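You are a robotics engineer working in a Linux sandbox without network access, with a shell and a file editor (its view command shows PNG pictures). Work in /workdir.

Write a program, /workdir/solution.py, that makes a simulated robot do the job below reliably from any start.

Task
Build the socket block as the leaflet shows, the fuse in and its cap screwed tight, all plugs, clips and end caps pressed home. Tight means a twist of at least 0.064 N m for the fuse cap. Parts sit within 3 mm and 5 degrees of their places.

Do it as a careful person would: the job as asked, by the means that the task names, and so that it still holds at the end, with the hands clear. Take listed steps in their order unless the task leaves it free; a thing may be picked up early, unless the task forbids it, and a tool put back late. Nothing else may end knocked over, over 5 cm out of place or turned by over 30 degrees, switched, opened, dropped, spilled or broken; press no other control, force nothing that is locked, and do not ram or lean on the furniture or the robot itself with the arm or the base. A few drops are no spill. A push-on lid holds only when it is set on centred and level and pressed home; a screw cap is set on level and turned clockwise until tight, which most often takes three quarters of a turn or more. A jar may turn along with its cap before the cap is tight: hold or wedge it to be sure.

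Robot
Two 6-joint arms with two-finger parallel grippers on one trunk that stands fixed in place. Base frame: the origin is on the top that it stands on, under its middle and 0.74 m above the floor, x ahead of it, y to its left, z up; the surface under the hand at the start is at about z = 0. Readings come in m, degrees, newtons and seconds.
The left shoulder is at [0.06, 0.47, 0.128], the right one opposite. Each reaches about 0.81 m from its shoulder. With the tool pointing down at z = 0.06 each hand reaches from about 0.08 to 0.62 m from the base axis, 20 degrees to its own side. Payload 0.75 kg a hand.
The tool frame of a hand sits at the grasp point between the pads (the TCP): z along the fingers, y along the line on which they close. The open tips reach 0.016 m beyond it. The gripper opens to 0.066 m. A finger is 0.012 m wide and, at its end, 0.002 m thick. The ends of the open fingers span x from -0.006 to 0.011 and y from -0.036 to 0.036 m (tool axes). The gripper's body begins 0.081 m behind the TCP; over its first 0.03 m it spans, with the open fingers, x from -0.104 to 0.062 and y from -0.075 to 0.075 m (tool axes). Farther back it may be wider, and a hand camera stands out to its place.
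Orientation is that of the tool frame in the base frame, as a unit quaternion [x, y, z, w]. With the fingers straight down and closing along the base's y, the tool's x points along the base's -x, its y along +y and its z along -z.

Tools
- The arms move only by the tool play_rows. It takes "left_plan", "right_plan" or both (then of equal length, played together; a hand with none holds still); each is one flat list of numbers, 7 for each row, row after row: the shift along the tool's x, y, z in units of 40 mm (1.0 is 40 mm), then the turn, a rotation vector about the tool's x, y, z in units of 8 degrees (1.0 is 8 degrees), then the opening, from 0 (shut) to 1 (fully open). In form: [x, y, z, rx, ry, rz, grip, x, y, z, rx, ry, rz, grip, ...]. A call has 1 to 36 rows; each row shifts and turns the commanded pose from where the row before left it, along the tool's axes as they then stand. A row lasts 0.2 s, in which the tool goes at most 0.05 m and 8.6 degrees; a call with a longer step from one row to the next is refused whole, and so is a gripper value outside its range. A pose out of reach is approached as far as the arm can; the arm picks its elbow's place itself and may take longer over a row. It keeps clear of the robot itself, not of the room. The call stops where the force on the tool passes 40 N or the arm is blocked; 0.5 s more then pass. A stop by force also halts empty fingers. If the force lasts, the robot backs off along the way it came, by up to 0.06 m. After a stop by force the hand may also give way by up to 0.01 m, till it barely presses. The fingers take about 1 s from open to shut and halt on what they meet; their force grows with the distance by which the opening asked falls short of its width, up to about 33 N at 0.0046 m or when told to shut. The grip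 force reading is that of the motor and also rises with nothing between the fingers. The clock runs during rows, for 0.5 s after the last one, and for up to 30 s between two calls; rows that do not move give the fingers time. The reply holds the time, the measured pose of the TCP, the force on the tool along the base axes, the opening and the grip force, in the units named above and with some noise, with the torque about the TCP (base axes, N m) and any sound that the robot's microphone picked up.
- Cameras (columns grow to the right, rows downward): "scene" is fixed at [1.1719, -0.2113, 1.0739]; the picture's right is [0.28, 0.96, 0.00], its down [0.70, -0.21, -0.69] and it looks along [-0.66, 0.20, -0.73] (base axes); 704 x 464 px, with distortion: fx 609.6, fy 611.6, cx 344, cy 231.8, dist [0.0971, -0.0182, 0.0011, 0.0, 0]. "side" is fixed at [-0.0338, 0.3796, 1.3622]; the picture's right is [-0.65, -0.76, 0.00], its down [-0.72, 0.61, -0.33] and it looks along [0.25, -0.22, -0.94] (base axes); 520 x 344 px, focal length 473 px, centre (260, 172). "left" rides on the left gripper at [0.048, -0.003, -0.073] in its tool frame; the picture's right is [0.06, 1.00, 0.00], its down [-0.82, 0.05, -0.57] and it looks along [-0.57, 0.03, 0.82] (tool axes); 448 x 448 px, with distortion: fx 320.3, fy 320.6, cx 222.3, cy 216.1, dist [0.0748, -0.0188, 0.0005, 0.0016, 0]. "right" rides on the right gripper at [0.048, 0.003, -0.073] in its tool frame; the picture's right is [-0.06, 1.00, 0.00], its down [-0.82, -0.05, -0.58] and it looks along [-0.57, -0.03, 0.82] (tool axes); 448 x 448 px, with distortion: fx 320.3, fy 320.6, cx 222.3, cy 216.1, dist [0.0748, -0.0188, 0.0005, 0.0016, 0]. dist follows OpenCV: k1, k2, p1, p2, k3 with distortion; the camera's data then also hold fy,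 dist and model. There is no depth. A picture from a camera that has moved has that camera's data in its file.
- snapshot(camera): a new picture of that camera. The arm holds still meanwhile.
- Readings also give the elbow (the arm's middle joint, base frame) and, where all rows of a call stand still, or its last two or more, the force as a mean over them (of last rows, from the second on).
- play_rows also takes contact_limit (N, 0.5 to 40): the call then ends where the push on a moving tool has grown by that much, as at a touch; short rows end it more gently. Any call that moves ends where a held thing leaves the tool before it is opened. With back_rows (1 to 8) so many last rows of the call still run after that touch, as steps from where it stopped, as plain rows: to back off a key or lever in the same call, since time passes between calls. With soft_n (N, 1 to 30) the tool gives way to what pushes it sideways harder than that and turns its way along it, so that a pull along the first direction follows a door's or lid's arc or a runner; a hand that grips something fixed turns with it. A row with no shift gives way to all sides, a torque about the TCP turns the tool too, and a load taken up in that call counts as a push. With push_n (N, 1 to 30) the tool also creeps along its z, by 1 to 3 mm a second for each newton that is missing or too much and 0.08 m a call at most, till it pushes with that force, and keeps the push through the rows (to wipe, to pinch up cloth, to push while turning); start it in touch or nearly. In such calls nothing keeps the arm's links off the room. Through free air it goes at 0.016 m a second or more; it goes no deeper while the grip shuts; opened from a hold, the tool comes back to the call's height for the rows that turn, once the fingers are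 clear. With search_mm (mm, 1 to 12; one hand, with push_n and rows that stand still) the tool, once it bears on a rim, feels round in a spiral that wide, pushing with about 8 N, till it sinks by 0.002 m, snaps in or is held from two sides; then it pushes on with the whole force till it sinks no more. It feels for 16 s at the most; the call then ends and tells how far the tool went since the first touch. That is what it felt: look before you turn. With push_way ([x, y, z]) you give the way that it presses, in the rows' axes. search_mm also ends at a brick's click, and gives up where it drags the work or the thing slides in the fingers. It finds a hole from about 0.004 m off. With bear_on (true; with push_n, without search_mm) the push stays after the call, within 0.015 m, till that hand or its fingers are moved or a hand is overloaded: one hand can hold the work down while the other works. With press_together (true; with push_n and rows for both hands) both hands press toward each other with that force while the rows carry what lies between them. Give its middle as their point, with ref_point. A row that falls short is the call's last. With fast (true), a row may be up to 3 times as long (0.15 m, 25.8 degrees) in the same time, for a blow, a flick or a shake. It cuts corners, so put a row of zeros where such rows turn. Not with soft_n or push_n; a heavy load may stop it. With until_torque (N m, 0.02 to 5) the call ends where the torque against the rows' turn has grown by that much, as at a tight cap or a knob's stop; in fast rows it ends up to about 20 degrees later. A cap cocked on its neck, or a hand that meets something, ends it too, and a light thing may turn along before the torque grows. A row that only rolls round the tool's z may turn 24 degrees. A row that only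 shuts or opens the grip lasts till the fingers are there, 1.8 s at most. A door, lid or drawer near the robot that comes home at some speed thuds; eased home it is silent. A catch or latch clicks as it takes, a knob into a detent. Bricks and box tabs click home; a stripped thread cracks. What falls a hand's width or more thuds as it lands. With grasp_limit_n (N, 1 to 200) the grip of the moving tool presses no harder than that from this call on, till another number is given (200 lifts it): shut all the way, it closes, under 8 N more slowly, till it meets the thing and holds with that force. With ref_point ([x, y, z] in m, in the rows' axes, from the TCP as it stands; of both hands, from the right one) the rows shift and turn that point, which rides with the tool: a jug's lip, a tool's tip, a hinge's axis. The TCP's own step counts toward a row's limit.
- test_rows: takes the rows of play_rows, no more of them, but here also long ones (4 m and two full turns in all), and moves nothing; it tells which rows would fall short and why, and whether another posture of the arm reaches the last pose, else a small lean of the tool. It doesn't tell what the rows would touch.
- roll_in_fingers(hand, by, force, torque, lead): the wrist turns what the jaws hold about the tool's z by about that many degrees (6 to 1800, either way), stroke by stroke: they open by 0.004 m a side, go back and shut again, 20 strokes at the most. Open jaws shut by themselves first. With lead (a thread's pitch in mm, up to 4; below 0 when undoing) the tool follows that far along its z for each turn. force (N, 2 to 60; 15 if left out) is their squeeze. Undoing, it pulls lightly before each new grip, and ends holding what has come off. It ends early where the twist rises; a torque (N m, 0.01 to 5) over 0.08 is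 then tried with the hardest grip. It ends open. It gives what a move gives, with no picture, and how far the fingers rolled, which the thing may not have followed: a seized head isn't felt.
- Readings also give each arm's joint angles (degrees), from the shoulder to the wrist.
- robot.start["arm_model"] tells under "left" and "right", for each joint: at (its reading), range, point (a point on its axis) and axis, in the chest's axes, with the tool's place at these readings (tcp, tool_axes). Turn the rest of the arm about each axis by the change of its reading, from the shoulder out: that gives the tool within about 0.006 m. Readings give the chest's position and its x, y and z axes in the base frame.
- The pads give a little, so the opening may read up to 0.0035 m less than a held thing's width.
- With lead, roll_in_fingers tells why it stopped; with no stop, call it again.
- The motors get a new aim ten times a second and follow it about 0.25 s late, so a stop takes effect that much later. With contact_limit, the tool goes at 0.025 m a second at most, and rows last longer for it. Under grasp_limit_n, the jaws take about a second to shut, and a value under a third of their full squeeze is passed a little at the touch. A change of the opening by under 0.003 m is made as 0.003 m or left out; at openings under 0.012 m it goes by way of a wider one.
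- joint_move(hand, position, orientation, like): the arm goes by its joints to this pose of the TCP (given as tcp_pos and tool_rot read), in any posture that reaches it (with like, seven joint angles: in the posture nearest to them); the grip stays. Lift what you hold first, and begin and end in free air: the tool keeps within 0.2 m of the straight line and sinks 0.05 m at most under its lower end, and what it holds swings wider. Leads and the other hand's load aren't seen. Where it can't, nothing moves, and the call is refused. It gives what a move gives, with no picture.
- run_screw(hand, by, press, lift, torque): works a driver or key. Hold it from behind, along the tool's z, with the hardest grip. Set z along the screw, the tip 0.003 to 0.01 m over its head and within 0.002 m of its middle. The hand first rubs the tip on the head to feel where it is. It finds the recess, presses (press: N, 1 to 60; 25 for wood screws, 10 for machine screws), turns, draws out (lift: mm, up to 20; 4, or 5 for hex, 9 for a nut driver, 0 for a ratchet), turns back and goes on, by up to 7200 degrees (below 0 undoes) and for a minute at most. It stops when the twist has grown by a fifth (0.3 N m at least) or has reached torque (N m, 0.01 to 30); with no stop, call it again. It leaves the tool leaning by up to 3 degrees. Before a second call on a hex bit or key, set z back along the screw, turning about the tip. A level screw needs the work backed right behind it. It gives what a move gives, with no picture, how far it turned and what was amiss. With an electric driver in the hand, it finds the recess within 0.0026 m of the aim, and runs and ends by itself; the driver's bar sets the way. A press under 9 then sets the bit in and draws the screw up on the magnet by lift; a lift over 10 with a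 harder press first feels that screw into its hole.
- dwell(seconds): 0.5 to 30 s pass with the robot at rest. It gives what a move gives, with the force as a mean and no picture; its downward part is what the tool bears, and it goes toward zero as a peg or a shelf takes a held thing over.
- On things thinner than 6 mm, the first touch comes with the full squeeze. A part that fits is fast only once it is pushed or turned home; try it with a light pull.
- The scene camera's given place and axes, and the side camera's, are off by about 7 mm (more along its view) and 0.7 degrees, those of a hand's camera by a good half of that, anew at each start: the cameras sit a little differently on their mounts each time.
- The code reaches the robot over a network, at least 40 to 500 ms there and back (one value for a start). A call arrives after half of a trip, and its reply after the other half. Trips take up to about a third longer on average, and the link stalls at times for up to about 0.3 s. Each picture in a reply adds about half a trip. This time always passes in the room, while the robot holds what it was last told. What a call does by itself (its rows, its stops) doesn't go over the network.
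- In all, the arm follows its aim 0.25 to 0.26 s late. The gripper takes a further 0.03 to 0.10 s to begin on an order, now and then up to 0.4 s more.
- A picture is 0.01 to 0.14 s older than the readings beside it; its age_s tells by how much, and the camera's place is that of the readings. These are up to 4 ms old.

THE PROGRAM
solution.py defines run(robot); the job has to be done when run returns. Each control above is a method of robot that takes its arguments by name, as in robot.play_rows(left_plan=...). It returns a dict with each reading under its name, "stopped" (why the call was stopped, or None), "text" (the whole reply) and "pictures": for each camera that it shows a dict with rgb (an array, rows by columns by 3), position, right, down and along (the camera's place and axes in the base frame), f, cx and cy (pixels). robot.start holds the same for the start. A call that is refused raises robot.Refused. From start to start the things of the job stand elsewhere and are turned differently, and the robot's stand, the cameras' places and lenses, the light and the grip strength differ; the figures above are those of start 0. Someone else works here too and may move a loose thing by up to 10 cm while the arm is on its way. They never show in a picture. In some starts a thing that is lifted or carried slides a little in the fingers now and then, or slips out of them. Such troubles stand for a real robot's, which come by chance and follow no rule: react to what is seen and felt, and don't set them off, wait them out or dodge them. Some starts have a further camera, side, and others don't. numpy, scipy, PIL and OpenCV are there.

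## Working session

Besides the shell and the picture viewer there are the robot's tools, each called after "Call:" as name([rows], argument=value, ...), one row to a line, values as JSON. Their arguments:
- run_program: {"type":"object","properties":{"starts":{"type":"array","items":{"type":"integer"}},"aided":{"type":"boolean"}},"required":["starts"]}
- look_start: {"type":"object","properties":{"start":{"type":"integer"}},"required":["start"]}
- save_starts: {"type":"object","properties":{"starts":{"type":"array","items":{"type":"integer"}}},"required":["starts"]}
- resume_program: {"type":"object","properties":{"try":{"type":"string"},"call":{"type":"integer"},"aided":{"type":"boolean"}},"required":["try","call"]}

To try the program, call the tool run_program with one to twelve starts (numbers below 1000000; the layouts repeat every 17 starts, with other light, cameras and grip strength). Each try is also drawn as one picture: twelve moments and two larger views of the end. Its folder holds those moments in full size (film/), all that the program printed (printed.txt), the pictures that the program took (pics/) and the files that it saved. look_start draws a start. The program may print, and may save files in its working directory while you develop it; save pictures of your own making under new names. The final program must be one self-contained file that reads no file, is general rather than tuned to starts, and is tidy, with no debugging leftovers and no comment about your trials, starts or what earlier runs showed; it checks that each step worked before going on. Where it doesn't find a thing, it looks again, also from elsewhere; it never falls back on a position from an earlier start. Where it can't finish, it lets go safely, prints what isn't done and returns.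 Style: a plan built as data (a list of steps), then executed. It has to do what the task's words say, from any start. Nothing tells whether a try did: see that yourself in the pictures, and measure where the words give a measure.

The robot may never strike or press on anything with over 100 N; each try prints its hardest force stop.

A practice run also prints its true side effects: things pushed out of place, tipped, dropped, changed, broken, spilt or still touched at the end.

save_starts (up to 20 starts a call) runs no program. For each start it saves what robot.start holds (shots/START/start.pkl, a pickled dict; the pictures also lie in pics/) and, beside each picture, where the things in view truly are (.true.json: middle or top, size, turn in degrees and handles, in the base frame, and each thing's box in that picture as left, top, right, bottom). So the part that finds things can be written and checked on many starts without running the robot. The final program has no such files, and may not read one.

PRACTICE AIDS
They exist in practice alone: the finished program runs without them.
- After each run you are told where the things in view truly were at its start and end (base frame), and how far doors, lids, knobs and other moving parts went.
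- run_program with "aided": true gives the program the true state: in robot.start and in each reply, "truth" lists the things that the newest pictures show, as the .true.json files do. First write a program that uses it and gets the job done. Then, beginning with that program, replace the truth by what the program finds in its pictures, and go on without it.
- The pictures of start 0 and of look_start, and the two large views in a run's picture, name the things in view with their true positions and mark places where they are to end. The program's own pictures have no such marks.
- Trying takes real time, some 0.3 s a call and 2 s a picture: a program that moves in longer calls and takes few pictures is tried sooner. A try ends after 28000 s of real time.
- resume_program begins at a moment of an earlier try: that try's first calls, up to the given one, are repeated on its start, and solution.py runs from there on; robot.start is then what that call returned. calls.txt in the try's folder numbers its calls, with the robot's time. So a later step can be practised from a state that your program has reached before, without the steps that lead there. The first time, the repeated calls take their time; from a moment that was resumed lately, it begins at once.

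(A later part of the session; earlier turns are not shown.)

```bash
cd /workdir; cat src/i_grasp.py src/j_hands.py
```

```text
# ---------------------------------------------------------------- grasps and regrasps

TIP, PAD_MIDDLE = 16.0, 3.0
NARROW = 2.5
# The tool's tilt that costs as much as half a hand-over, and the elbow's bend below which a pose costs more.
Needs = collections.namedtuple("Needs", "lean bend")
CASUAL = Needs(60, 0)


def room_of(tools, widths, sweep, solids, table=True):
    """The clearance of the gripper at each of the poses."""
    out = np.empty(len(tools))
    for width in np.unique(widths):
        points, pad = gripper_skin(float(width), min(sweep, (OPEN - width) / 2))
        chosen = widths == width
        out[chosen] = (clearance(apply(tools[chosen], points), solids, 12, table) - pad).min(-1)
    return out


@functools.lru_cache(maxsize=None)
def grasps_of(kind):
    """The ways to hold a kind of part: the tool's poses in its frame, the widths, and the costs."""
    rows = []
    for k in kind.jaws:
        i, j = (k + 1) % 3, (k + 2) % 3
        middle, width = kind.span(k)
        for angle, flip in itertools.product(range(0, 360, 15), (1, -1)):
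            along = np.cos(np.radians(angle)) * np.eye(3)[i] + np.sin(np.radians(angle)) * np.eye(3)[j]
            R = axes(along, flip * np.eye(3)[k])
            length, breadth = (1 / np.abs(R[:, n] / kind.half).max() for n in (2, 0))
            square = angle % 90 == 0
            depths = {length + 3, length + 6} if k == 2 else {min(d, max(2 * length - 3.5, length + 2)) for d in (10, 17, 25)[:3 - kind.stands]}
            for depth, aside in itertools.product(depths, (0, breadth - 5.5, 5.5 - breadth) if square and breadth > 8.5 and k < 2 else (0,)):
                place = middle + (depth - length - TIP) * along + (aside - PAD_MIDDLE) * R[:, 0]
                cost = 0.1 * max(0, 17 - depth) + 0.04 * abs(aside) + 0.2 * (not square) + 0.15 * max(0, width / 2 - 25) + (k == 2)
                rows += [(turn(EZ, spin) @ pose(R, place), width, cost) for spin in (range(0, 180, 30) if kind.is_round else (0,))]
    T, width, cost = (np.array(column) for column in zip(*rows))
    keep = room_of(T, width + 1.2, 0.0, kind.shape.solids, False) > 0.3
    return T[keep], width[keep], cost[keep]


def pinched(kind, grasp):
    """The nearest grasp in which the part lies flat and in the middle between the fingers."""
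    P = inv(grasp)
    if kind.is_round:
        P = P @ turn(EZ, heading(P[1, :3]))
    k = np.abs(P[1, :3]).argmax()
    normal = P[:3, k] * np.sign(P[1, k])
    R, middle = rotv(unit(np.cross(normal, EY)) * angle_between(normal, EY)) @ P[:3, :3], kind.span(k)[0]
    return inv(pose(R, apply(P, middle) * (1, 0, 1) - R @ middle))


def width_of(kind, grasp):
    return kind.span(np.abs(grasp[:3, 1]).argmax())[1]


def posture_cost(q):
    """Grows towards the stretched arm, the straight wrist and the ends of the rolls; infinite out of reach."""
    cost = (np.maximum(35 - q[..., 2], 0) / 20) ** 2 + (np.maximum(40 - q[..., 4], 0) / 20) ** 2
    return np.nan_to_num(cost + (q[..., 3] / 110) ** 2 + (q[..., 5] / 200) ** 4, nan=np.inf)


def strain(q, needs):
    """The cost of working with a stretched arm."""
    return (np.nan_to_num(np.maximum(needs.bend - q[..., 2], 0)) / 7) ** 2


@functools.lru_cache(maxsize=None)
def meeting_places():
    turns = Rotation.random(2500, random_state=0).as_matrix()
    return np.array([pose(R, (260 + 40 * (k % 3), 50 * (k // 3 % 3 - 1), 190 + 50 * (k // 9 % 2))) for k, R in enumerate(turns)])


def meeting(cell, holder, grasp, approach):
    """A pose in the air for a held part at which the other arm can take these poses in the part's frame."""
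    places, other = cell.calibration.base @ meeting_places(), holder.partner
    own, others = holder.solve(places @ grasp), [other.solve(places @ T) for T in approach]
    cost = posture_cost(own) + posture_cost(holder.solve(places @ grasp @ shift(z=-50))) + sum(posture_cost(q) for q in others)
    solids = cell.obstacles()
    for k in np.argsort(cost)[:25]:
        if np.isfinite(cost[k]) and all(np.abs(q[k] - others[0][k]).max() < 60 for q in others):
            tools = places[k] @ np.array([grasp, *approach])
            links = holder.solids(own[k])[-2:]
            if (room_of(tools, np.full(len(tools), OPEN), 0.0, solids) > 4.9).all() and \
                    (room_of(tools[1:], np.full(len(approach), OPEN), 0.0, links) > 4.9).all():
                return places[k]
    return None


class Planner:
    """Finds the cheapest chain of grasps that takes a part from where it is to one of the goal poses.

    A station is a pose at which a hand takes or leaves the part. A hold is an arm and a grasp. Stations and
    hand-overs start with hopeful costs and are checked for collisions only once a chain uses them.
    """
    RELAY, HANDOVER = 3.0, 4.0

    def __init__(self, cell, part, goals, needs, later=None):
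        self.cell, self.part, self.later = cell, part, later
        self.T, self.width, self.cost = grasps_of(part.kind)
        self.holder = cell.holder(part)
        if self.holder:
            self.T, self.cost = np.r_[self.T, [part.grasp]], np.r_[self.cost, 0]
            self.width = np.r_[self.width, width_of(part.kind, part.grasp)]
        for failed in part.failures:
            self.cost = self.cost + 1.5 * (np.linalg.norm(self.T[:, :3, 1:3] - failed[:3, 1:3], axis=(1, 2)) < 0.2)
        self.solids = cell.obstacles(but=[part])
        relays = self.relays()
        self.stations = np.array([*goals, *relays] + ([] if self.holder else [part.T]))
        self.goals, self.rests = slice(len(goals)), slice(len(goals), len(goals) + len(relays))
        self.costs = np.array([self.hope(T, needs if k < len(goals) else CASUAL) for k, T in enumerate(self.stations)])
        self.checked = np.zeros(len(self.stations), bool)
        abreast, facing = (self.T[:, :3, k] @ self.T[:, :3, k].T for k in (1, 2))
        self.passes = np.where(facing < 0.3, self.HANDOVER + 0.8 * facing ** 2 + 0.6 * abreast ** 2 + self.cost[:, None] + self.cost, np.inf)
        self.passes = np.array([self.passes, self.passes], np.float32)
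        self.compared = np.zeros(len(self.T), bool)

    def relays(self):
        """Poses on the table between the arms in which the part lies still."""
        kind, base = self.part.kind, self.cell.calibration.base
        ups = [EZ] if kind.stands else [EZ, -EZ] if kind.is_round else [EX, -EX, EY, -EY, -EZ]
        found = []
        for up, (x, level), aside in itertools.product(ups, ((-74, BOARD_TOP), (-155, 0)), (0, -45, 45)):
            height = np.abs(up) @ kind.half
            if height < 1.9 * np.sort(kind.half * (1 - np.abs(up)))[1]:
                poses = np.array([pose(rot(EZ, yaw) @ axes(up, (1, 1, 1) if kind.is_round else np.roll(up, 1)).T,
                                       (x, base[1, 3] + aside, level + height)) for yaw in range(0, 1 if kind.is_round else 360, 30)])
                room = clearance(apply(poses, kind.skin), self.solids[1:], table=False).min(-1)
                if not (aside and any(norm(T[:3, 3] - (x, base[1, 3], level + height)) < 1 for T in found)):
                    found += list(poses[room > 4])
        return found

    def hope(self, T, needs):
        """The cost of each hold at a station if nothing is in the way."""
        tools = T @ self.T
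        tilt = np.degrees(np.arccos(np.clip(-tools[:, 2, 2], -1, 1)))
        hull = np.concatenate([solid.points for solid in make_gripper(20.0)])
        open_ = np.flatnonzero((tilt < 62) & (apply(tools, hull)[..., 2].min(1) > 0.5))
        costs = np.full((2, len(tools)), np.inf, np.float32)
        tools = tools[open_]
        for arm in self.cell.arms:
            q = arm.solve(np.array([tools, shift(z=self.part.kind.tip + 25) @ tools, tools @ shift(z=-35)]))
            jump = np.where(np.abs(q - q[0]).max((0, 2)) < 45, 0, np.inf)
            unfit = strain(q[0], needs) + 2 * (tilt[open_] / needs.lean) ** 2
            costs[arm.index, open_] = posture_cost(q).max(0) + jump + self.cost[open_] + unfit
        return costs

    def check(self, k):
        open_ = np.flatnonzero(np.isfinite(self.costs[k]).any(0))
        room = room_of(self.stations[k] @ self.T[open_], self.width[open_], NARROW, self.solids)
        if self.later is not None and k < self.goals.stop:
            room = np.minimum(room, room_of(self.later @ self.T[open_], self.width[open_], NARROW, self.solids) - 3.5)
        self.costs[k][:, open_] += np.where(room > 0.3, 0.8 * np.maximum(3 - room, 0), np.inf)
        self.checked[k] = True

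    def compare(self, g):
        """Checks which grasps leave room for the fingers of this one."""
        open_ = np.flatnonzero(np.isfinite(self.passes[:, g]).any(0) & ~self.compared)
        if len(open_):
            hand = make_gripper(self.width[g], min(NARROW + 1, (OPEN - self.width[g]) / 2))
            room = room_of(inv(self.T[g]) @ self.T[open_], self.width[open_], NARROW + 1, hand, False)
            extra = np.where(room > 2.0, 0.7 * np.maximum(5.5 - room, 0), np.inf)
            self.passes[:, g, open_] += extra
            self.passes[:, open_, g] += extra
        self.compared[g] = True

    def chain(self):
        """The cheapest chain at the costs known so far: its cost, and its moves as (what, arm, grasp, station or grasp)."""
        levels, rests = [self.costs[self.goals].min(0)], self.costs[self.rests]
        for _ in range(3):
            onward = (rests + levels[-1]).min((1, 2), initial=np.inf)
            by_table = (rests + onward[:, None, None]).min(0, initial=np.inf) + self.RELAY
            levels.append(np.minimum.reduce([levels[-1], by_table, (self.passes + levels[-1][::-1, None, :]).min(2)]))
        if self.holder:
            a, g = self.holder.index, len(self.T) - 1
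            total, moves = levels[-1][a, g], []
        else:
            a, g = np.unravel_index((self.costs[-1] + levels[-1]).argmin(), levels[-1].shape)
            total, moves = self.costs[-1, a, g] + levels[-1][a, g], [("pick", a, g, len(self.stations) - 1)]
        for n in (2, 1, 0):
            if np.isfinite(total) and levels[n + 1][a, g] < levels[n][a, g]:
                passing = self.passes[a, g] + levels[n][1 - a]
                if passing.min() <= levels[n + 1][a, g]:
                    moves.append(("pass", a, g, passing.argmin()))
                    a, g = 1 - a, passing.argmin()
                else:
                    r = self.rests.start + (rests[:, a, g] + (rests + levels[n]).min((1, 2))).argmin()
                    moves.append(("put", a, g, r))
                    a, g = np.unravel_index((self.costs[r] + levels[n]).argmin(), levels[n].shape)
                    moves.append(("pick", a, g, r))
        return total, moves + [("fit", a, g, self.costs[self.goals, a, g].argmin())]

    def direct(self):
        """The cost, the arm and the grasp of the best single hold from where the part rests to the first goal."""
        for k in (0, len(self.stations) - 1):
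            self.check(k)
        costs = self.costs[0] + self.costs[-1]
        a, g = np.unravel_index(costs.argmin(), costs.shape)
        return costs[a, g], self.cell.arms[a], self.T[g]

    def plan(self):
        """The cost and the moves, each as (what, arm, the grasp taken or kept, the part's pose); no moves if none works."""
        if not self.holder:
            self.check(len(self.stations) - 1)
        for _ in range(600):
            total, moves = self.chain()
            if not np.isfinite(total):
                break
            stations = {k for what, _, _, k in moves if what != "pass" and not self.checked[k]}
            pairs = [(g, k) for what, _, g, k in moves if what == "pass" and not (self.compared[g] or self.compared[k])]
            for k in stations:
                self.check(k)
            for g, k in pairs:
                self.compare(g if moves[0][2] == g else k)
            if stations or pairs:
                continue
            out = []
            for what, a, g, k in moves:
                arm = self.cell.arms[a]
                place = meeting(self.cell, arm, self.T[g], [self.T[k], self.T[k] @ shift(z=-60)]) if what == "pass" else self.stations[k]
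                if place is None:
                    self.passes[a, g, k] = np.inf
                    break
                out.append((what, arm, self.T[k if what == "pass" else g], place))
            else:
                return total, out
        return np.inf, []


# ---------------------------------------------------------------- handling parts

SNUG = spread(0.8, 0.8, 0.5, 0.7, 0.7, 1.2)
HELD, SLID = spread(1.2, 0.6, 1.0, 0.4, 1.2, 0.4), spread(4, 0.6, 4, 0.5, 8, 0.5)
# Where a fit of a grasp starts: its spread, its penalty, and its shifts and its pitch in the tool's frame.
GRIP_GUESSES = [(HELD, 0, x, 0, 0) for x in (0, 2, -2)] + [(SLID, 4, *start) for start in (
    (0, 0, 0), (4, 0, 0), (-4, 0, 0), (0, 5, 0), (0, -4, 0), (0, 0, 12), (0, 0, -12))]


class Hands(Cell):
    """Finds, takes, passes and leaves parts."""

    def watcher(self, point):
        return self.arms[int(point[1] < self.calibration.base[1, 3])]

    def circle(self, point, distance, asides):
        """Yields a growing list of pictures of a place, taken from these sides."""
        arm = self.watcher(point)
        self.park(arm.partner)
        bearing = heading(apply(self.calibration.base, arm.chain.shoulder) - point)
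        views = []
        for aside in asides:
            view = self.look(arm, point, distance, bearing + aside)
            if view is not None:
                views.append(self.develop(self.locate(view)))
                yield views

    def look_round(self, point, distance, asides):
        views = list(self.circle(point, distance, asides))
        return views[-1] if views else []

    def evidence(self, part, views):
        """What the pictures say of a part, and what may hide it."""
        known = self.bodies([part])
        return [Evidence(view, part.kind.colour, known) for view in views], [*known, (BOARD, np.eye(4)), (RAIL, self.rail)]

    def confirm(self, part):
        """Looks closely at where a loose part should be; returns whether it is there."""
        found = None
        for views in self.circle(part.T[:3, 3], 190, (-50, 50, 150, -130)):
            if len(views) > 1:
                evidences, blockers = self.evidence(part, views)
                found = identify(part.kind, part.T, evidences, blockers)
                if found.quality < 1.9:
                    other = search(part.kind, views, self.bodies([part]))
                    found = other if other and other.quality > found.quality + 0.1 else found
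                log("confirm", part.name, gap(found.T, part.T), found)
                if part.sure and not part.kind.agree(found.T, part.T) and found.lead < 10:
                    found = refined(part.kind, min((found.T @ pose(R) for R in part.kind.lookalikes), key=lambda T: norm(gap(T, part.T)[3:])), evidences, blockers)
                    found.lead = 10
                if found.quality < 1.2 or found.quality > 1.9 and (found.lead > 10 or part.sure):
                    break
        shots("confirm", views, [(part.kind.shape, found.T)])
        if found is None or found.quality < 1.45:
            return False
        part.sure = found.lead > 10 or part.sure and part.kind.agree(found.T, part.T)
        part.T = found.T
        return True

    def observe(self, part):
        """Brings the pose of a loose part up to date, and searches for it if it is gone."""
        if part.T is not None:
            if self.confirm(part):
                return
            part.lose(part.T)
        if part.last is not None:
            views = self.look_round(part.last * (1, 1, 0), 330, (-70, 70, 180))
            found = search(part.kind, views, self.bodies())
            log("wide look", part.name, found)
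            part.T = found.T if found and found.quality > 1.3 else None
            if part.T is not None and self.confirm(part):
                return
        self.find_loose()
        if part.T is None or not self.confirm(part):
            raise Trouble(f"the {part.name} is nowhere to be seen")

    def find_loose(self):
        loose = [part for part in self.parts if not part.placed and part.name != "fuse"]
        for part in loose:
            part.T, part.sure = None, False
        self.find_all(loose, self.survey())

    def carry(self, arm, T):
        """Takes the part in the hand to a pose through free air."""
        self.travel(arm, arm.solve(T @ arm.held.grasp))

    def inspect(self, arm, views, turns=(np.eye(3),), exact=False):
        """Fits the grasp to pictures, the first from the hand's own camera; turns are other ways the part may lie.

        Unless it is to be exact, a grasp is only changed where the part has clearly slid.
        """
        part = arm.held
        tool, before = views[0].pose @ inv(arm.mount), part.grasp
        pad, into_world = apply(tool, (PAD_MIDDLE, 0, 8)), np.kron(np.eye(2), tool[:3, :3])
        blockers, rated = self.bodies([part]), []
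        for R, (cov, penalty, x, z, pitch) in itertools.product(turns, GRIP_GUESSES):
            P = tool @ inv(before) @ pose(R)
            start = tool @ moved(inv(tool) @ P, np.array([x, 0, z, 0, pitch, 0]))
            node = Node(start, carried(into_world @ cov @ into_world.T, pad, P[:3, 3]), P)
            fit([(view, Node(view.pose), part.kind.shape, node) for view in views], (10, 7, 4, 2) if penalty else (6, 4, 3, 2), blockers)
            error = gap(node.T, P)
            merit = node.support - 0.4 * node.expected - 0.5 * error @ node.info @ error - penalty
            if part.kind.mark is not None:
                merit += 60 * sum(mark_contrast(part.kind, node.T, view, blockers) for view in views)
            rated.append((merit, node))
        merit, best = max(rated, key=lambda pair: pair[0])
        if len(turns) > 1:
            part.sure = all(m < merit - 6 or part.kind.agree(node.T, best.T) for m, node in rated)
        change = gap(best.T, tool @ inv(before))
        if exact or max(norm(change[:3]), norm(change[3:])) > 3:
            part.grasp = inv(best.T) @ (arm.tool if exact else tool)
        log("inspect", len(views), part.name, gap(inv(tool) @ best.T, inv(before)), f"share {best.share:.2f} of {best.expected:.0f}", [round(float(m - merit)) for m, _ in rated], f"width {arm.width:.1f}", *[v.node for v in views])
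        shots("inspect", views, [(part.kind.shape, best.T)])
        return best.share

    def watch(self, arm):
        """Pictures of the part in this hand from its own camera and, where it finds a place, from the other."""
        other, shape, P = arm.partner, arm.held.kind.shape, arm.load
        own = unit(P[:3, 3] - (arm.tool @ arm.mount)[:3, 3])
        blockers, rated = [(shape, P), (Hand(arm.width), arm.tool), *self.bodies([arm.held])], []
        for distance in (190, 260, 330):
            for q in self.sights(other, P[:3, 3] - 10 * EZ, distance, (10, 22, 34, 46, 58))[0]:
                eye = (other.place(q) @ other.mount)[:3, 3]
                points, weight, _ = shape.facing(apply(inv(P), eye))
                shown = weight @ ~hidden(apply(P, points), eye, blockers) / weight.sum()
                rated.append((0.5 * posture_cost(q) + 3 * (own @ unit(P[:3, 3] - eye)) ** 2 - 4 * shown + distance / 100, q))
        side = self.look_from(other, [q for _, q in sorted(rated, key=lambda pair: pair[0])])
        sides = [] if side is None else [self.develop(self.locate(side))]
        return [self.glance(arm), *sides]

    def glance(self, arm):
        return self.develop(self.locate(arm.snap()))

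    def sweep_for(self, arm, part, T, width):
        """How far beyond the part's sides the fingers had best open at this pose of the tool."""
        solids = self.obstacles(arm, [part])
        for sweep in (7.0, 5.5, 4.0, 3.2):
            if room_of(T[None], np.array([width]), sweep, solids, False)[0] > 0.45 * sweep:
                return min(sweep, (OPEN - width) / 2)
        return NARROW

    def close_on(self, arm, part, P, grasp, sweep):
        """Slips the open fingers over a part at pose P and shuts them; returns the grasp."""
        T, width = P @ grasp, width_of(part.kind, grasp)
        body = apply(inv(grasp), part.kind.skin)
        mouth = T @ shift(z=min(body[np.abs(body[:, 0] - PAD_MIDDLE) < 12, 2].min() - TIP - 3, -6))
        arm.follow(arm.line(mouth, 20))
        if arm.settle(mouth, min(0.3 * sweep, 1.0), slack=1 + 2 * np.abs(T[:3, 2])):
            arm.follow(arm.line(T, 8))
            arm.settle(T, 1.0, 3)
        error = gap(T, arm.tool)
        log("at grasp", part.name, error, "sweep", sweep, f"width {arm.width:.1f}")
        if norm(error[:3]) < 3.5:
            arm.grip(0, grasp_limit_n=12 if part.name == "fuse" else 200)
            log("closed", f"{arm.width:.1f} of {width:.1f}", gap(T, arm.tool))
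            if -3.5 < arm.width - width < 1.5:
                return pinched(part.kind, inv(P) @ arm.tool)
            arm.grip(width + 2 * sweep)
        part.failures.append(grasp)
        self.withdraw(arm)
        raise Trouble(f"the {arm.hand} hand did not get the {part.name}")

    def withdraw(self, arm, distance=45):
        arm.follow(arm.line(arm.tool @ shift(z=-distance), 12))

    def take(self, arm, part, grasp):
        """Shuts the fingers on a resting part."""
        self.park(arm.partner)
        T, width = part.T @ grasp, width_of(part.kind, grasp)
        sweep = self.sweep_for(arm, part, T, width)
        arm.opening = max(width + 2 * sweep, 12.5)
        self.travel(arm, next(q for q in (arm.solve(T @ shift(z=-back)) for back in (55, 45, 35, 0)) if not np.isnan(q).any()), 2)
        view = self.glance(arm)
        found = Sighting(part.kind, part.T, *self.evidence(part, [view]), cov=SNUG)
        log("before grasp", part.name, gap(found.T, part.T), found, view.node)
        shots("before", [view], [(part.kind.shape, found.T)])
        if found.quality < 1.0 and found.node.expected > 12:
            raise Trouble(f"the {part.name} is no longer where it was")
        part.grasp = self.close_on(arm, part, found.T, grasp, sweep)
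        part.last, part.T, arm.held = part.T[:3, 3], None, part

    def pick(self, arm, part, grasp):
        self.take(arm, part, grasp)
        for rise in (max(25, 75 - apply(arm.load, part.kind.skin)[:, 2].min()), part.kind.tip + 22):
            if not np.isnan(arm.solve(shift(z=rise) @ arm.tool)).any():
                break
        arm.follow(arm.line(shift(z=rise) @ arm.tool, 10), 1)
        self.inspect(arm, [self.glance(arm)])

    def release(self, arm):
        """Opens the fingers and draws them off the part."""
        part = arm.held
        part.T = arm.load
        arm.grip(arm.width + 1 + 2 * self.sweep_for(arm, part, arm.tool, width_of(part.kind, part.grasp)))
        arm.held = None
        self.withdraw(arm)

    def lower(self, arm, T, height=12):
        """Sets the part in the hand down at a pose."""
        self.carry(arm, shift(z=height + 18) @ T)
        self.inspect(arm, [self.glance(arm)])
        T = T @ arm.held.grasp
        arm.follow(arm.line(shift(z=2.5) @ T, 12))
        arm.settle(shift(z=2.5) @ T, 0.6, slack=(1, 1, 2.5))
        for force in (0, 2, 4):
            if force == 0 or gap(arm.tool, T)[2] > 0.5:
                arm.follow(arm.line(shift(z=-0.5) @ T), force=-force * EZ)
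        log("lowered", arm.held.name, gap(arm.tool, T))

    def put(self, arm, T):
        part = arm.held
        self.park(arm.partner)
        self.lower(arm, T)
        self.release(arm)
        flat = resting(part.kind, part.T)
        part.T = part.T if flat is None else flat

    def meet(self, holder, place, T):
        """Brings the held part to a place in the air, and the other tool to the pose T in the part's frame."""
        other = holder.partner
        self.park(other)
        self.carry(holder, place)
        self.inspect(holder, [self.glance(holder)])
        self.travel(other, other.solve(holder.load @ T), 2)
        return self.glance(other)

    def hand_over(self, giver, grasp, place):
        taker, part = giver.partner, giver.held
        width = width_of(part.kind, grasp)
        taker.opening = min(width + 2 * (NARROW + 2), OPEN)
        view = self.meet(giver, place, grasp @ shift(z=-60))
        expected = giver.load
        tries = [Node(shift(*offset) @ expected, spread(2, 2, 2, 1.2, 1.2, 1.2), expected) for offset in (np.zeros(3), *3 * view.pose[:3, :2].T, *-3 * view.pose[:3, :2].T)]
        for node in tries:
            fit([(view, Node(view.pose), part.kind.shape, node)], (6, 4, 3, 2))
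        seen = max(tries, key=lambda n: n.support - 0.4 * n.expected - norm(gap(n.T, expected)[:3]))
        log("hand over", part.name, gap(seen.T, expected), f"share {seen.share:.2f} of {seen.expected:.0f}", view.node, [round(float(n.share), 2) for n in tries])
        shots("pass", [view], [(part.kind.shape, seen.T)])
        correction = inv(expected) @ seen.T if seen.share > 0.45 else np.eye(4)
        self.close_on(taker, part, expected @ correction, grasp, NARROW + 2)
        grasp = pinched(part.kind, inv(giver.load @ correction) @ taker.tool)
        giver.grip(giver.width + 1 + 2 * (NARROW + 1))
        part.grasp, giver.held, taker.held = grasp, None, part
        self.withdraw(giver, 55)
        self.park(giver)
        self.inspect(taker, [self.glance(taker)])

    def holder(self, part):
        return next((arm for arm in self.arms if arm.held is part), None)

    def set_aside(self, arm):
        """Puts the part in the hand down as it hangs, on a free place of the table."""
        part, solids = arm.held, self.obstacles()
        self.park(arm.partner)
        height = arm.load[2, 3] - apply(arm.load, part.kind.skin)[:, 2].min()
        places = np.array([pose(rot(EZ, yaw) @ arm.load[:3, :3], (x, y, height + level + 1)) for x, level in ((-160, 0), (-78, BOARD_TOP))
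                           for y in range(-300, 301, 50) for yaw in range(0, 360, 30)])
        q = arm.solve(places @ part.grasp)
        cost = posture_cost(q) + posture_cost(arm.solve(shift(z=30) @ places @ part.grasp)) + np.abs(places[:, 1, 3]) / 150
        cost += 0.2 * np.maximum(40 - clearance(places[:, :3, 3] + 30 * EZ, solids, 40), 0)
        for k in np.argsort(cost)[:60]:
            if np.isfinite(cost[k]) and self.room(arm, q[k], solids) > 0.5:
                self.lower(arm, places[k])
                self.release(arm)
                part.lose(part.T)
                return
        raise Trouble(f"no place to put the {part.name} down")

    def fetch(self, part, goals, needs, later=None):
        """Gets the part into a hand in which it can go to one of the goals; returns that arm and that goal."""
        for _ in range(9):
            if self.holder(part) is None:
                self.observe(part)
            cost, moves = Planner(self, part, goals, needs, later).plan()
            log("plan", part.name, f"{cost:.1f}", [(what, arm.hand, round(angle_between((T @ G)[:3, 2], -EZ))) for what, arm, G, T in moves])
            if not moves:
                raise Trouble(f"no way to take the {part.name} to its place")
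            what, arm, grasp, T = moves[0]
            if what == "fit":
                self.park(arm.partner)
                return arm, T
            if what == "pick":
                self.pick(arm, part, grasp)
            elif what == "put":
                self.put(arm, T)
            else:
                self.hand_over(arm, grasp, T)
        raise Trouble(f"the {part.name} does not come to lie right in a hand")
```

```bash
cd /workdir; cat src/k_job.py; cat tmp/x_b.py tmp/dev.py tmp/build.py tmp/p1.py tmp/p2.py
```

```text
# ---------------------------------------------------------------- the job

NEEDS = {"press": Needs(8, 58), "slide": Needs(25, 52), "drop": Needs(45, 30), "screw": Needs(4, 40)}


class Step(collections.namedtuple("Step", "action part carrier place aside clear", defaults=(0.0, 12.0))):
    """One step: place is the part's final pose in its carrier's frame; it comes from clear above, and from aside along the rail."""

    @property
    def key(self):
        return self.part, self.place[1, 3]


def seat(x, y, z, yaw):
    return shift(x, y, z) @ turn(EZ, yaw)


MODULES = ("switch module", "white outlet", "grey outlet", "red outlet", "charger module", "data module")
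PLAN = [
    Step("press", "end cap", "rail", seat(0, 160.3, 33.9, 90), 2.5, 14),
    *(Step("slide", name, "rail", seat(0, 126 - 50 * k, 38, -90)) for k, name in enumerate(MODULES)),
    Step("press", "end cap", "rail", seat(0, -160.3, 33.9, 90), -2.5, 14),
    Step("drop", "fuse", "switch module", seat(10.2, 0, 21.5, 0)),
    Step("screw", "fuse cap", "switch module", seat(10.2, 0, 30, 0)),
    Step("press", "clip", "rail", seat(47, 75, 27.9, 90)),
    Step("press", "clip", "rail", seat(47, -75, 27.9, 90)),
    Step("press", "outlet tester", "white outlet", seat(0, 0, 41, 90)),
    Step("press", "plug timer", "grey outlet", seat(0, 0, 37.1, 90)),
    Step("press", "phone charger", "red outlet", seat(0, 0, 38.8, 90)),
    Step("press", "purple stick", "charger module", seat(-12, 0, 40, 90)),
    Step("press", "pink stick", "charger module", seat(12, 0, 36.8, 90)),
    Step("press", "teal stick", "data module", seat(-12, 0, 38.6, 90)),
    Step("press", "white stick", "data module", seat(12, 0, 42.7, 90)),
]
# The parts, in the order in which they are easiest to tell from one another.
KIT = ("red outlet", "charger module", "data module", "outlet tester", "switch module", "white outlet", "grey outlet", "plug timer", "end cap",
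       "end cap", "phone charger", "teal stick", "pink stick", "purple stick", "white stick", "clip", "clip", "fuse cap", "fuse")
TRACK, MOUTH = seat(0, 0, 38, -90), -175.1
ON_TRACK, IN_SEAT = spread(1.0, 2.0, 0.3, 0.3, 0.3, 1.2), spread(1.5, 1.5, 2.5, 2, 2, 2)
MISSES = np.stack(np.meshgrid(np.arange(-4, 4.1, 0.2), np.arange(-4, 4.1, 0.2), indexing="ij"), -1)
WIGGLE = np.array([(0, 0, 0, 1.5 * np.cos(a), 0.6 * np.sin(a), 1.5 * np.sin(a)) for a in np.arange(8) * np.pi / 2] + [np.zeros(6)])


def alike(kind, T):
    """The poses that are the same as T to this kind of part."""
    return [T @ turn(EZ, spin) @ pose(S) for S in kind.same for spin in (range(0, 360, 30) if kind.is_round else (0,))]


def nearest(kind, T, other):
    """The pose that is the same as T to this kind of part, and turned most like another."""
    T = min(alike(kind, T), key=lambda A: norm(gap(A, other)[3:]))
    return T @ turn(EZ, heading((inv(T) @ other)[:3, 0])) if kind.is_round else T


class Job(Hands):
    """The steps of the leaflet. Each action looks how far its step has got, and does what is left."""

    def __init__(self, robot):
        super().__init__(robot)
        self.parts = [Part(name) for name in KIT]
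        self.named("fuse").T = shift(*FUSE_HOLDER, BOARD_TOP + 18)
        self.chosen, self.excused = {}, 0

    def named(self, name):
        return next((part for part in self.parts if part.name == name), None)

    def home(self, step):
        return (self.rail if step.carrier == "rail" else self.named(step.carrier).T) @ step.place

    def choose(self, step):
        """The part for a step: of the loose ones of its kind, the one that is easiest to bring."""
        if step.key not in self.chosen:
            parts = [part for part in self.parts if part.name == step.part and part not in self.chosen.values()]
            goals = alike(parts[0].kind, self.home(step))
            costs = [1e3 if part.T is None or len(parts) == 1 else Planner(self, part, goals, NEEDS[step.action]).plan()[0] for part in parts]
            self.chosen[step.key] = parts[int(np.argmin(costs))]
            self.chosen[step.key].carrier = self.named(step.carrier)
        return self.chosen[step.key]

    def error(self, step):
        """How far a step's part is from its home: across, in height, and in turn; and the whole step to it."""
        part = self.choose(step)
        error = gap(part.T, nearest(part.kind, self.home(step), part.T))
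        return norm(error[:2]), error[2], norm(error[3:]), error

    def recall(self, step):
        """The step's part; one that was lost is searched for, and may turn out to be in its place."""
        part = self.choose(step)
        if part.T is None and self.holder(part) is None:
            self.observe(part)
            across, height, turned, error = self.error(step)
            if part.kind.stands:
                part.placed = abs(error[0]) < 3.5 and abs(height) < 3 and turned < 8 and MOUTH < part.T[1, 3] < 135
            else:
                part.placed = across < 3.5 and height < 0.65 * part.kind.tip and turned < 12
        return part

    def refit(self, part, views):
        """Fits a part that sits in the block to pictures; returns whether they show it."""
        if part.kind.stands:
            cov, starts = ON_TRACK, [self.rail @ shift(y=(inv(self.rail) @ part.T)[1, 3] + y) @ TRACK for y in (0, -3.5, 3.5, -7, 7)]
        else:
            cov, starts = IN_SEAT, [shift(0, y, z) @ part.T for y, z in ((0, 0), (0, 4), (0, -4), (3, 0), (-3, 0))]
        evidences, blockers = self.evidence(part, views)
        found = max((Sighting(part.kind, T, evidences, blockers, (6, 4, 3, 2), cov).node for T in starts), key=lambda n: n.support - 0.4 * n.expected)
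        log("measure", part.name, gap(found.T, part.T), f"edges {found.share:.2f}/{found.expected:.0f}", "at", (inv(self.rail) @ found.T)[:3, 3], f"{heading(found.T[:3, 0]):.1f}", "rail", gap(self.rail, np.eye(4))[[0, 1, 5]])
        shots("measure", views, [(part.kind.shape, found.T)])
        if found.share < 0.62:
            return False
        change = found.T @ inv(part.T)
        for other in self.resting():
            if other is part or other.placed and other.carrier is part:
                other.T = change @ other.T
        return True

    def measure(self, part):
        """Looks at a part that sits in the block, from more sides if need be; returns whether it is there."""
        for views in self.circle(part.T[:3, 3], 190, (-50, 50, 0, 110)):
            if len(views) > 1 and self.refit(part, views):
                return True
        return False

    def check(self, step):
        """Measures how far a placed part is from its home, and raises if it is not there."""
        part = self.choose(step)
        if not self.measure(part):
            part.lose(part.T)
            raise Trouble(f"the {part.name} is not in its place")
        log("RESULT", part.name, part.snapped, self.error(step)[3])
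        return self.error(step)

    def aim(self, step):
        """Brings a part over its home and measures it there with both cameras; returns the arm and the part's goal."""
        part = self.choose(step)
        if part.carrier and self.holder(part) is None:
            self.measure(part.carrier)
        for _ in range(3):
            arm, goal = self.fetch(part, alike(part.kind, self.home(step)), NEEDS[step.action])
            self.carry(arm, shift(z=part.kind.tip + step.clear) @ goal)
            turns = [R for R in part.kind.lookalikes if abs(width_of(part.kind, R.T @ part.grasp[:3, :3]) - width_of(part.kind, part.grasp)) < 1.5]
            views = self.watch(arm)
            self.inspect(arm, views, [np.eye(3)] if part.sure else turns, exact=True)
            if part.carrier:
                self.refit(part.carrier, views)
            goal = nearest(part.kind, self.home(step), arm.load)
            if norm(gap(goal, arm.load)[3:]) < 25 and not np.isnan(arm.solve(goal @ part.grasp)).any():
                return arm, goal
        raise Trouble(f"the {part.name} does not come to lie right in a hand")

    def enter(self, arm, T, forces, aside=0.0):
        """Feels for the opening over the tool's pose T, and raises if there is none; the part comes down from aside."""
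        chance, part, snaps = np.exp(-0.5 * (MISSES ** 2).sum(-1) / 0.8 ** 2), arm.held, arm.sounds["snap"]
        depth = part.kind.tip
        arm.follow(arm.line(shift(0, aside, gap(arm.tool, T)[2]) @ T, 10))
        arm.follow(arm.line(shift(0, aside, depth + 3) @ T, 10))
        for _ in range(10):
            best = np.unravel_index(cv2.GaussianBlur(chance, (0, 0), 3).argmax(), chance.shape)
            rim = shift(*MISSES[best], depth) @ T
            if not arm.settle(shift(z=1.8) @ rim, 0.4, 6, (1, 1, 3)):
                break
            log("  hover", MISSES[best], gap(arm.tool, shift(z=depth) @ T))
            for force in forces:
                arm.follow([arm.solve(shift(z=min(gap(arm.tool, rim)[2], 0.5) - 1.5) @ rim)], force=-force * EZ)
                error = gap(arm.tool, shift(z=depth) @ T)
                log("  feel", force, error, arm.reply[arm.hand + "_ft_force"])
                if error[2] < -max(2.8, 0.3 * depth) or arm.sounds["snap"] > snaps:
                    return
                if force >= 7 and error[2] > -1.5:
                    break
            chance *= 1 - 0.85 * np.exp(-0.5 * ((MISSES - error[:2]) ** 2).sum(-1) / 0.6 ** 2)
            arm.follow(arm.line(shift(z=2.5 - error[2]) @ arm.tool), force=np.zeros(3))
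        part.sure = False
        raise Trouble(f"the {part.name} finds no way into its place")

    def push(self, arm, T, snaps):
        """Presses straight down to the tool's pose T, harder wherever it sticks, until more than these snaps are heard."""
        T, force, relief = pose(T, (*arm.tool[:2, 3], T[2, 3])), 13.0, np.zeros(3)
        for _ in range(16):
            before = gap(arm.tool, T)
            if arm.sounds["snap"] > snaps or force > 37 or before[2] < -3 or norm(before[:2]) > 4:
                break
            q = arm.solve(shift(z=before[2]) @ T)
            if arm.follow(q + WIGGLE if force > 26 else [q], 1, relief - force * EZ, np.array([1, 0, 0, 1, 1, 1])):
                break
            felt = self.calibration.base[:3, :3] @ arm.reply[arm.hand + "_ft_force"]
            log("  push", force, gap(arm.tool, T), felt, relief[:2], f"bend {q[2]:.0f}")
            relief += 0.6 * felt * (1, 1, 0) * (norm(felt) > 29) * np.clip(1 - 6 / norm(felt[:2]), 0, 1)
            force += 3.3 * (before[2] - gap(arm.tool, T)[2] < 2)
        arm.relax()
        return arm.sounds["snap"] > snaps

    def tamp(self, step):
        """Presses a part that stands in its place home with the shut fingertips; returns whether it snapped."""
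        part = self.choose(step)
        top = part.T[:3, 3] + part.kind.shape.hi[:, 2].max() * EZ
        tools = np.array([pose(rot(EZ, yaw) @ DOWN, top) @ shift(-PAD_MIDDLE, 0, -TIP) for yaw in range(0, 360, 15)])
        ends = shift(z=-max(self.error(step)[1], 0)) @ tools
        room = room_of(ends, np.zeros(len(ends)), 0.0, self.obstacles(but=[part]))
        q = np.array([arm.solve(shift(z=20) @ tools) for arm in self.arms])
        cost = posture_cost(q) + strain(q, NEEDS["press"]) + np.where(room > 0.5, 0.5 * np.maximum(6 - room, 0), np.inf)
        if not np.isfinite(cost.min()):
            raise Trouble(f"no hand can press the {part.name} home")
        a, k = np.unravel_index(cost.argmin(), cost.shape)
        arm, snaps = self.arms[a], self.arms[a].sounds["snap"]
        self.park(arm.partner)
        arm.grip(0)
        self.travel(arm, q[a, k], 2)
        self.glance(arm)
        arm.follow(arm.line(shift(z=3) @ tools[k]))
        arm.settle(shift(z=2) @ tools[k], 0.5, 5, (1, 1, 3))
        arm.follow(arm.line(shift(z=-0.5) @ tools[k]), force=-3 * EZ)
        log("tamp", part.name, arm.hand, gap(arm.tool, tools[k]))
        snapped = self.push(arm, ends[k], snaps)
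        part.T = shift(z=min(gap(arm.tool, tools[k])[2], 0)) @ part.T
        self.withdraw(arm)
        return snapped

    def press(self, step):
        part = self.recall(step)
        if not part.placed:
            arm, goal = self.aim(step)
            snaps = arm.sounds["snap"]
            self.enter(arm, goal @ part.grasp, (0, 2, 4, 7, 10, 13), step.aside)
            part.snapped = part.fast = self.push(arm, goal @ part.grasp, snaps)
            log("pressed", part.name, part.snapped, gap(arm.load, goal))
            if not part.snapped:
                self.inspect(arm, [self.glance(a) for a in (arm, arm.partner) if not a.parked], exact=True)
                log("seen", gap(arm.load, goal))
                if gap(arm.load, goal)[2] > 0.72 * part.kind.tip or norm(gap(arm.load, goal)[:2]) > 5:
                    raise Trouble(f"the {part.name} does not go in")
            part.placed = True
            self.release(arm)
        for _ in range(3):
            across, height, turned, _ = self.check(step)
            if part.carrier and across > 2 and self.measure(part.carrier):
                across, height, turned, _ = self.check(step)
            if across > 4 or turned > 15:
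                break
            if part.fast and height < 2.2:
                return
            part.snapped |= self.tamp(step)
            part.fast = part.snapped or self.error(step)[1] < 1.2
        part.placed = part.snapped = part.fast = False
        raise Trouble(f"the {part.name} does not go home")

    def drop(self, step):
        part = self.recall(step)
        if not part.placed:
            arm, goal = self.aim(step)
            T = goal @ part.grasp
            self.enter(arm, T, (0, 1, 2, 3))
            for force in (1, 2, 3, 4):
                if gap(arm.tool, T)[2] > 2:
                    arm.follow(arm.line(T, 4), force=-force * EZ)
                log("  sink", force, gap(arm.tool, T))
            part.placed = True
            self.release(arm)
            part.T = shift(z=-3) @ goal
        self.check(step)

    def screw(self, step):
        raise NotImplementedError

    def along(self, arm):
        """Where the module in the hand is, across the rail and along it."""
        return (inv(self.rail) @ arm.load)[:2, 3]

    def on_rail(self, arm, x, y, z=-0.5):
        return self.rail @ shift(x, y, z) @ TRACK @ arm.held.grasp

    def advance(self, arm, x, y, force):
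        """Slides the module in the hand over the floor of the rail; returns by how much it lags."""
        way = np.sign(y - self.along(arm)[1])
        stopped = arm.follow(arm.line(self.on_rail(arm, x, y), 7), 1, way * force * EY - 1.5 * EZ)
        log("  slide to", round(y, 1), round(x, 1), force, gap(arm.tool, self.on_rail(arm, x, y, 0)), arm.reply[arm.hand + "_ft_force"])
        if stopped or gap(arm.tool, self.on_rail(arm, x, y, 0))[2] > 4:
            raise Trouble(f"the {arm.held.name} is jammed")
        return way * (y - self.along(arm)[1])

    def regrasp(self, arm):
        """Lets the module lie down flat on the pad, and takes it anew."""
        part = arm.held
        arm.relax()
        arm.grip(arm.width + 6)
        level = self.rail @ shift(*self.along(arm)) @ turn(EZ, heading((inv(self.rail) @ arm.load)[:3, 1])) @ TRACK
        found = Sighting(part.kind, level, *self.evidence(part, [self.glance(arm)]), (8, 5, 3, 2), spread(2, 2, 0.1, 0.1, 0.1, 2))
        arm.grip(0)
        before, part.grasp = part.grasp, pinched(part.kind, inv(found.T) @ arm.tool)
        log("regrasp", found, gap(inv(part.grasp), inv(before)), f"width {arm.width:.1f}", "rail", gap(self.rail, np.eye(4))[[0, 1, 5]], f"bend {arm.q[2]:.0f}")

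    def thread(self, arm):
        """Feels for the way under the rail's lips, and raises if there is none."""
        offsets, part = MISSES[:, 0, 0], arm.held
        chance = np.exp(-0.5 * (offsets / 0.8) ** 2)
        for _ in range(10):
            x = offsets[np.convolve(chance, np.hanning(9), "same").argmax()]
            arm.follow(arm.line(self.on_rail(arm, x, MOUTH - 3.5, 2)))
            arm.settle(self.on_rail(arm, x, MOUTH - 3.5, 1.5), 0.35, 6, (1, 3, 3))
            for force in (0.5, 2, 3):
                if gap(arm.tool, self.on_rail(arm, x, MOUTH, 0))[2] > 0.3:
                    arm.follow(arm.line(self.on_rail(arm, x, MOUTH - 3, -1)), force=-force * EZ)
            tried = self.along(arm)[0]
            log("  on pad", round(x, 1), gap(arm.tool, self.on_rail(arm, 0, MOUTH, 0)))
            if self.advance(arm, x, MOUTH + 6, 0.5) < 4.5 and self.advance(arm, x, MOUTH + 11, 1) < 5:
                return
            chance *= 1 - 0.85 * np.exp(-0.5 * ((offsets - tried) / 0.45) ** 2)
            self.advance(arm, self.along(arm)[0], MOUTH - 4, 0.5)
        part.placed = self.along(arm)[1] > MOUTH
        self.release(arm)
        raise Trouble(f"the {part.name} does not go under the rail's lips")

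    def shove(self, arm, end):
        """Slides the module in the hand along the rail, as far towards the end as the arm goes with ease, and lets it go."""
        stops = np.linspace(self.along(arm)[1], end, 60)
        tools = np.array([self.on_rail(arm, 0, y) for y in stops])
        bends = np.nan_to_num(arm.solve(np.array([tools, tools @ shift(z=-30)]))[..., 2]).min(0)
        end = end if bends.min() > min(28, bends[0] - 2) else stops[np.cumsum(bends < min(34, bends[0] - 1)) == 0][-1]
        force = 1.0
        while force < 4.3 and self.along(arm)[1] < end - 0.8:
            here = self.along(arm)[1]
            lag = self.advance(arm, 0, min(end, here + 25), force)
            force += 0.7 * (lag > 3.5 or end - here < 4.5)
        arm.relax()
        self.release(arm)

    def slide(self, step):
        part, end = self.recall(step), step.place[1, 3]
        for _ in range(6):
            if part.placed:
                lag = -self.check(step)[3][1]
                if lag < 1.7:
                    return
                ahead = shift(y=min(lag, 60)) @ part.T
                cost, arm, grasp = Planner(self, part, [ahead], NEEDS["slide"], self.home(step)).direct()
                log("direct", cost, arm.hand)
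                if not np.isfinite(cost):
                    raise Trouble(f"no hand can slide the {part.name} on")
                self.take(arm, part, grasp)
            else:
                arm, entry = self.fetch(part, [self.rail @ shift(y=MOUTH - 9) @ TRACK], NEEDS["slide"], self.home(step))
                self.lower(arm, entry)
                part.placed = True
                self.regrasp(arm)
            if self.along(arm)[1] < MOUTH + 1:
                self.thread(arm)
            self.shove(arm, end)
        raise Trouble(f"the {part.name} does not slide home")

    def recover(self):
        """Lifts the hands clear after a step went wrong; what is in its place is let go first."""
        for arm in sorted(self.arms, key=lambda a: -a.tool[2, 3]):
            if arm.held is not None and arm.held.placed:
                self.release(arm)
            elif not arm.parked and arm.tool[2, 3] < 130:
                arm.follow(arm.line(shift(z=30) @ arm.tool, 6), force=np.zeros(3))

    def perform(self, step):
        """Tries a step until it is done; returns what stands in its way if it cannot be."""
        failures, trouble = 0, None
        for _ in range(20):
            try:
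                if trouble:
                    self.recover()
                    holder = self.holder(self.choose(step))
                    if holder and failures in (3, 5):
                        self.set_aside(holder)
                getattr(self, step.action)(step)
                return None
            except (Trouble, ValueError, self.robot.Refused) as caught:
                log("TROUBLE", repr(caught), "" if isinstance(caught, Trouble) else __import__("traceback").format_exc())
                trouble = caught
                failures += not isinstance(caught, Slip)
            if failures == 7:
                break
        return trouble

    def popped(self):
        """How many more parts have been heard to come out than to snap back in."""
        sounds = self.arms[0].sounds
        return sum(part.snapped for part in self.parts) - (sounds["snap"] - sounds["pop"]) - self.excused

    def mend(self, done):
        """Presses parts home again after one was heard to come out, the likeliest first."""
        pressed = [step for step in done[::-1] if step.action == "press"]
        for step in sorted(pressed, key=lambda s: s is not done[-1] and s.part != "end cap"):
            if self.popped() > 0:
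                log("MEND", step.part, self.popped())
                self.choose(step).fast = False
                self.perform(step)
        self.excused += self.popped()
FIRST,LAST=0,99
@guarded
def run(robot):
    global TIGHT
    job=Job(robot); job.parts=[Part(n) for n in NAMES]
    TIGHT=4.0 if job.calibration.base[1,3]<-60 else 0.0
    log('TIGHT',TIGHT,job.calibration.base[:3,3])
    job.find_loose()
    f=Part('fuse'); f.T=shift(60,-375,28); job.parts.append(f)
    for p in job.parts: log('found',p.name,None if p.T is None else p.T[:3,3])
    save(job,'s_')
    for k,step in enumerate(PLAN[:LAST]):
        log('=== step',k,step.part,'t',TRACE[-1]['t'],time.strftime('%H:%M:%S'))
        try: ok=job.perform(step)
        except Exception:
            import traceback; log(traceback.format_exc()); ok=False
        save(job,f's{k}')
        if not ok:
            log('FAILED',step.part)
            if step.action=='slide': break
            try:
                job.recover()
                for a in job.arms:
                    if a.held:
                        part=a.held; job.travel(a,job.rest(a)); a.follow(a.line(shift(z=70-a.tool[2,3])@a.tool)); a.grip(66); a.held=None; part.T=None; part.placed=True; a.follow(a.line(shift(z=100)@a.tool))
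            except Exception:
                import traceback; log(traceback.format_exc()); break
    for a in job.arms: job.park(a)
# ---- development helpers (not part of the final program)
import pickle,time,os,sys,io
np.set_printoptions(precision=2,suppress=True,linewidth=170)
LOG=open('log.txt','w'); CALLS=[0]; TRACE=[]
def log(*a): print(f'[{CALLS[0]}]',*a,file=LOG,flush=True)
class Spy:
    def __init__(s,r): s.r=r; s.start=r.start; s.Refused=r.Refused
    def __getattr__(s,n):
        f=getattr(s.r,n)
        def g(**k):
            CALLS[0]+=1; out=f(**k); s.last=out
            return out
        return g
_take=Arm.take
def take(self,reply):
    _take(self,reply)
    TRACE.append(dict(call=CALLS[0],hand=self.hand,q=self.q,t=reply['time'],F=reply[self.hand+'_ft_force'],M=reply[self.hand+'_moment'],w=self.width,g=reply[self.hand+'_gripper_force'],stopped=reply.get('stopped')))
Arm.take=take
_send=Arm.send
def send(self,commands,**k):
    out=_send(self,commands,**k); TRACE[-1]['cmd']=self.chain.inverse(self.command); return out
Arm.send=send
class P(pickle.Pickler):
    def persistent_id(s,o):
        if isinstance(o,Spy): return 'robot'
        if isinstance(o,Kind): return [k for k,v in KINDS.items() if v is o][0]
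    def reducer_override(s,o):
        if isinstance(o,type) and globals().get(o.__name__) is o and o.__module__==Arm.__module__: return eval,('__import__("builtins").GL["%s"]'%o.__name__,)
        return NotImplemented
import builtins; builtins.GL=globals()
def save(obj,name):
    with open(name+'.pkl','wb') as f: P(f).dump((CALLS[0],obj))
    log('saved',name)
def load(path,robot):
    u=pickle.Unpickler(open(path,'rb')); u.persistent_load=lambda i: robot if i=='robot' else KINDS[i]
    CALLS[0],obj=u.load(); return obj
NAMES=['red outlet','charger module','data module','outlet tester','switch module','white outlet','grey outlet','plug timer','end cap','end cap','phone charger','teal stick','pink stick','purple stick','white stick','clip','clip','fuse cap']

N=[0]
def note(**k): TRACE[-1].update(k)
def shots(name,views,bodies=()):
    for view in views:
        im=cv2.resize(np.uint8(255*(np.clip(view.image,0,255)/255)**0.7)[:,:,::-1],None,fx=1.5,fy=1.5)
        for sh,T in bodies:
            for p in Trace(view,view.pose,sh,T).pixels: cv2.circle(im,tuple(int(x) for x in np.round(((p+0.5)*1.5-0.5)*4)),4,(0,255,0),-1,cv2.LINE_AA,2)
        cv2.imwrite(f'v{CALLS[0]:04d}_{N[0]%10}_{name}.jpg',im); N[0]+=1
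Sighting.__repr__=lambda s:f'<fill {s.fill:.2f} edges {s.edges:.2f}/{s.node.expected:.0f} q {s.quality:.2f} lead {getattr(s,"lead",0):.0f}>'
Node.__repr__=lambda s:f'<cam {s.share:.2f}/{s.expected:.0f} {"ok" if getattr(s,"trusted",0) else "UNTRUSTED"} {getattr(s,"surprise",0):.1f}>'
def guarded(f):
    def run(robot):
        import traceback
        try: f(Spy(robot))
        except BaseException: log(traceback.format_exc()); raise
        finally: pickle.dump(TRACE,open('trace.pkl','wb')); log('end; robot time',TRACE[-1]['t'] if TRACE else 0,'cpu',round(time.process_time()))
    return run
import sys,glob
s=''.join(open(f).read() for f in sorted(glob.glob('/workdir/src/*.py')))
for n in sys.argv[1:]: s+='\n\n'+open('/workdir/tmp/'+n).read()
open('/workdir/solution.py','w').write(s); compile(s,'solution.py','exec')
exec(open("/workdir/tmp/data.py").read())
log=shots=note=lambda *a,**k:None
res={**pickle.load(open('tmp/seedA.pkl','rb')),**pickle.load(open('tmp/seedB.pkl','rb'))}
def offline(s):
    d=pickle.load(open(f'/workdir/runs/01{0 if s<6 else 1}_start{s}/survey.pkl','rb'))
    class R: start=d['start']
    global find_base,find_mount
    find_base=lambda v:d['base']; find_mount=lambda v,g,w:Node(g)
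    cell=Job(R); cell.calibration.state=d['state']
    for a,m in zip(cell.arms,d['mounts']): a.mount=m
    for n,T,_,_ in res[s]: next(p for p in cell.parts if p.name==n and p.T is None).T=T
    return cell
if __name__=='__main__':
  for s in map(int,sys.argv[1:]):
    cell=offline(s); line=[]; t=time.time()
    for st in PLAN:
        p=cell.choose(st); n=p.name; home=cell.home(st)
        goals,later=([shift(y=MOUTH-9)@TRACK],home) if st.action=='slide' else (alike(p.kind,home),None)
        c,moves=Planner(cell,p,goals,NEEDS[st.action],later).plan(); p.T=home; p.placed=True
        line.append(n.split()[0][:3]+(n.split()[-1][:1])+f'={c:.0f}:'+''.join({'pick':a.hand[0].upper(),'put':'_','pass':'>','fit':'!'}[w]+(f'{angle_between((T@G)[:3,2],-EZ):.0f}' if w=='fit' and angle_between((T@G)[:3,2],-EZ)>5 else '')+(f'b{a.solve(T@G)[2]:.0f}' if w=='fit' and a.solve(T@G)[2]<50 else '') for w,a,G,T in moves))
    print(s,f'{time.time()-t:.0f}s',' '.join(line),flush=True)
use_=open('/workdir/tmp/p1.py').read().split("if __name__")[0]; exec(use_)
for s,k in ((1,11),(1,12),(6,7),(6,14),(4,17),(7,12),(15,14),(2,11),(9,12),(12,12),(13,7),(14,7),(16,12)):
    cell=offline(s)
    for st in PLAN[:k]:
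        p=cell.choose(st); p.T=cell.home(st); p.placed=True
    st=PLAN[k]; p=cell.choose(st); out=[]
    for ko in (cell.keep_outs,[]):
        cell.keep_outs=ko
        P=Planner(cell,p,alike(p.kind,cell.home(st)),NEEDS[st.action]); n0=np.isfinite(P.costs[-1]).sum(1); op=np.flatnonzero(np.isfinite(P.costs[-1]).any(0))
        room=room_of(p.T@P.T[op],P.width[op],NARROW,P.solids); c,m=P.plan(); out.append((n0,np.sort(room)[::-1][:4],round(float(c))))
    b=apply(inv(cell.calibration.base),p.T[:3,3]); 
    print(s,p.name,p.T[:3,3],f'r={norm(np.abs(b[:2])-(60,470)):.0f}',out)
```

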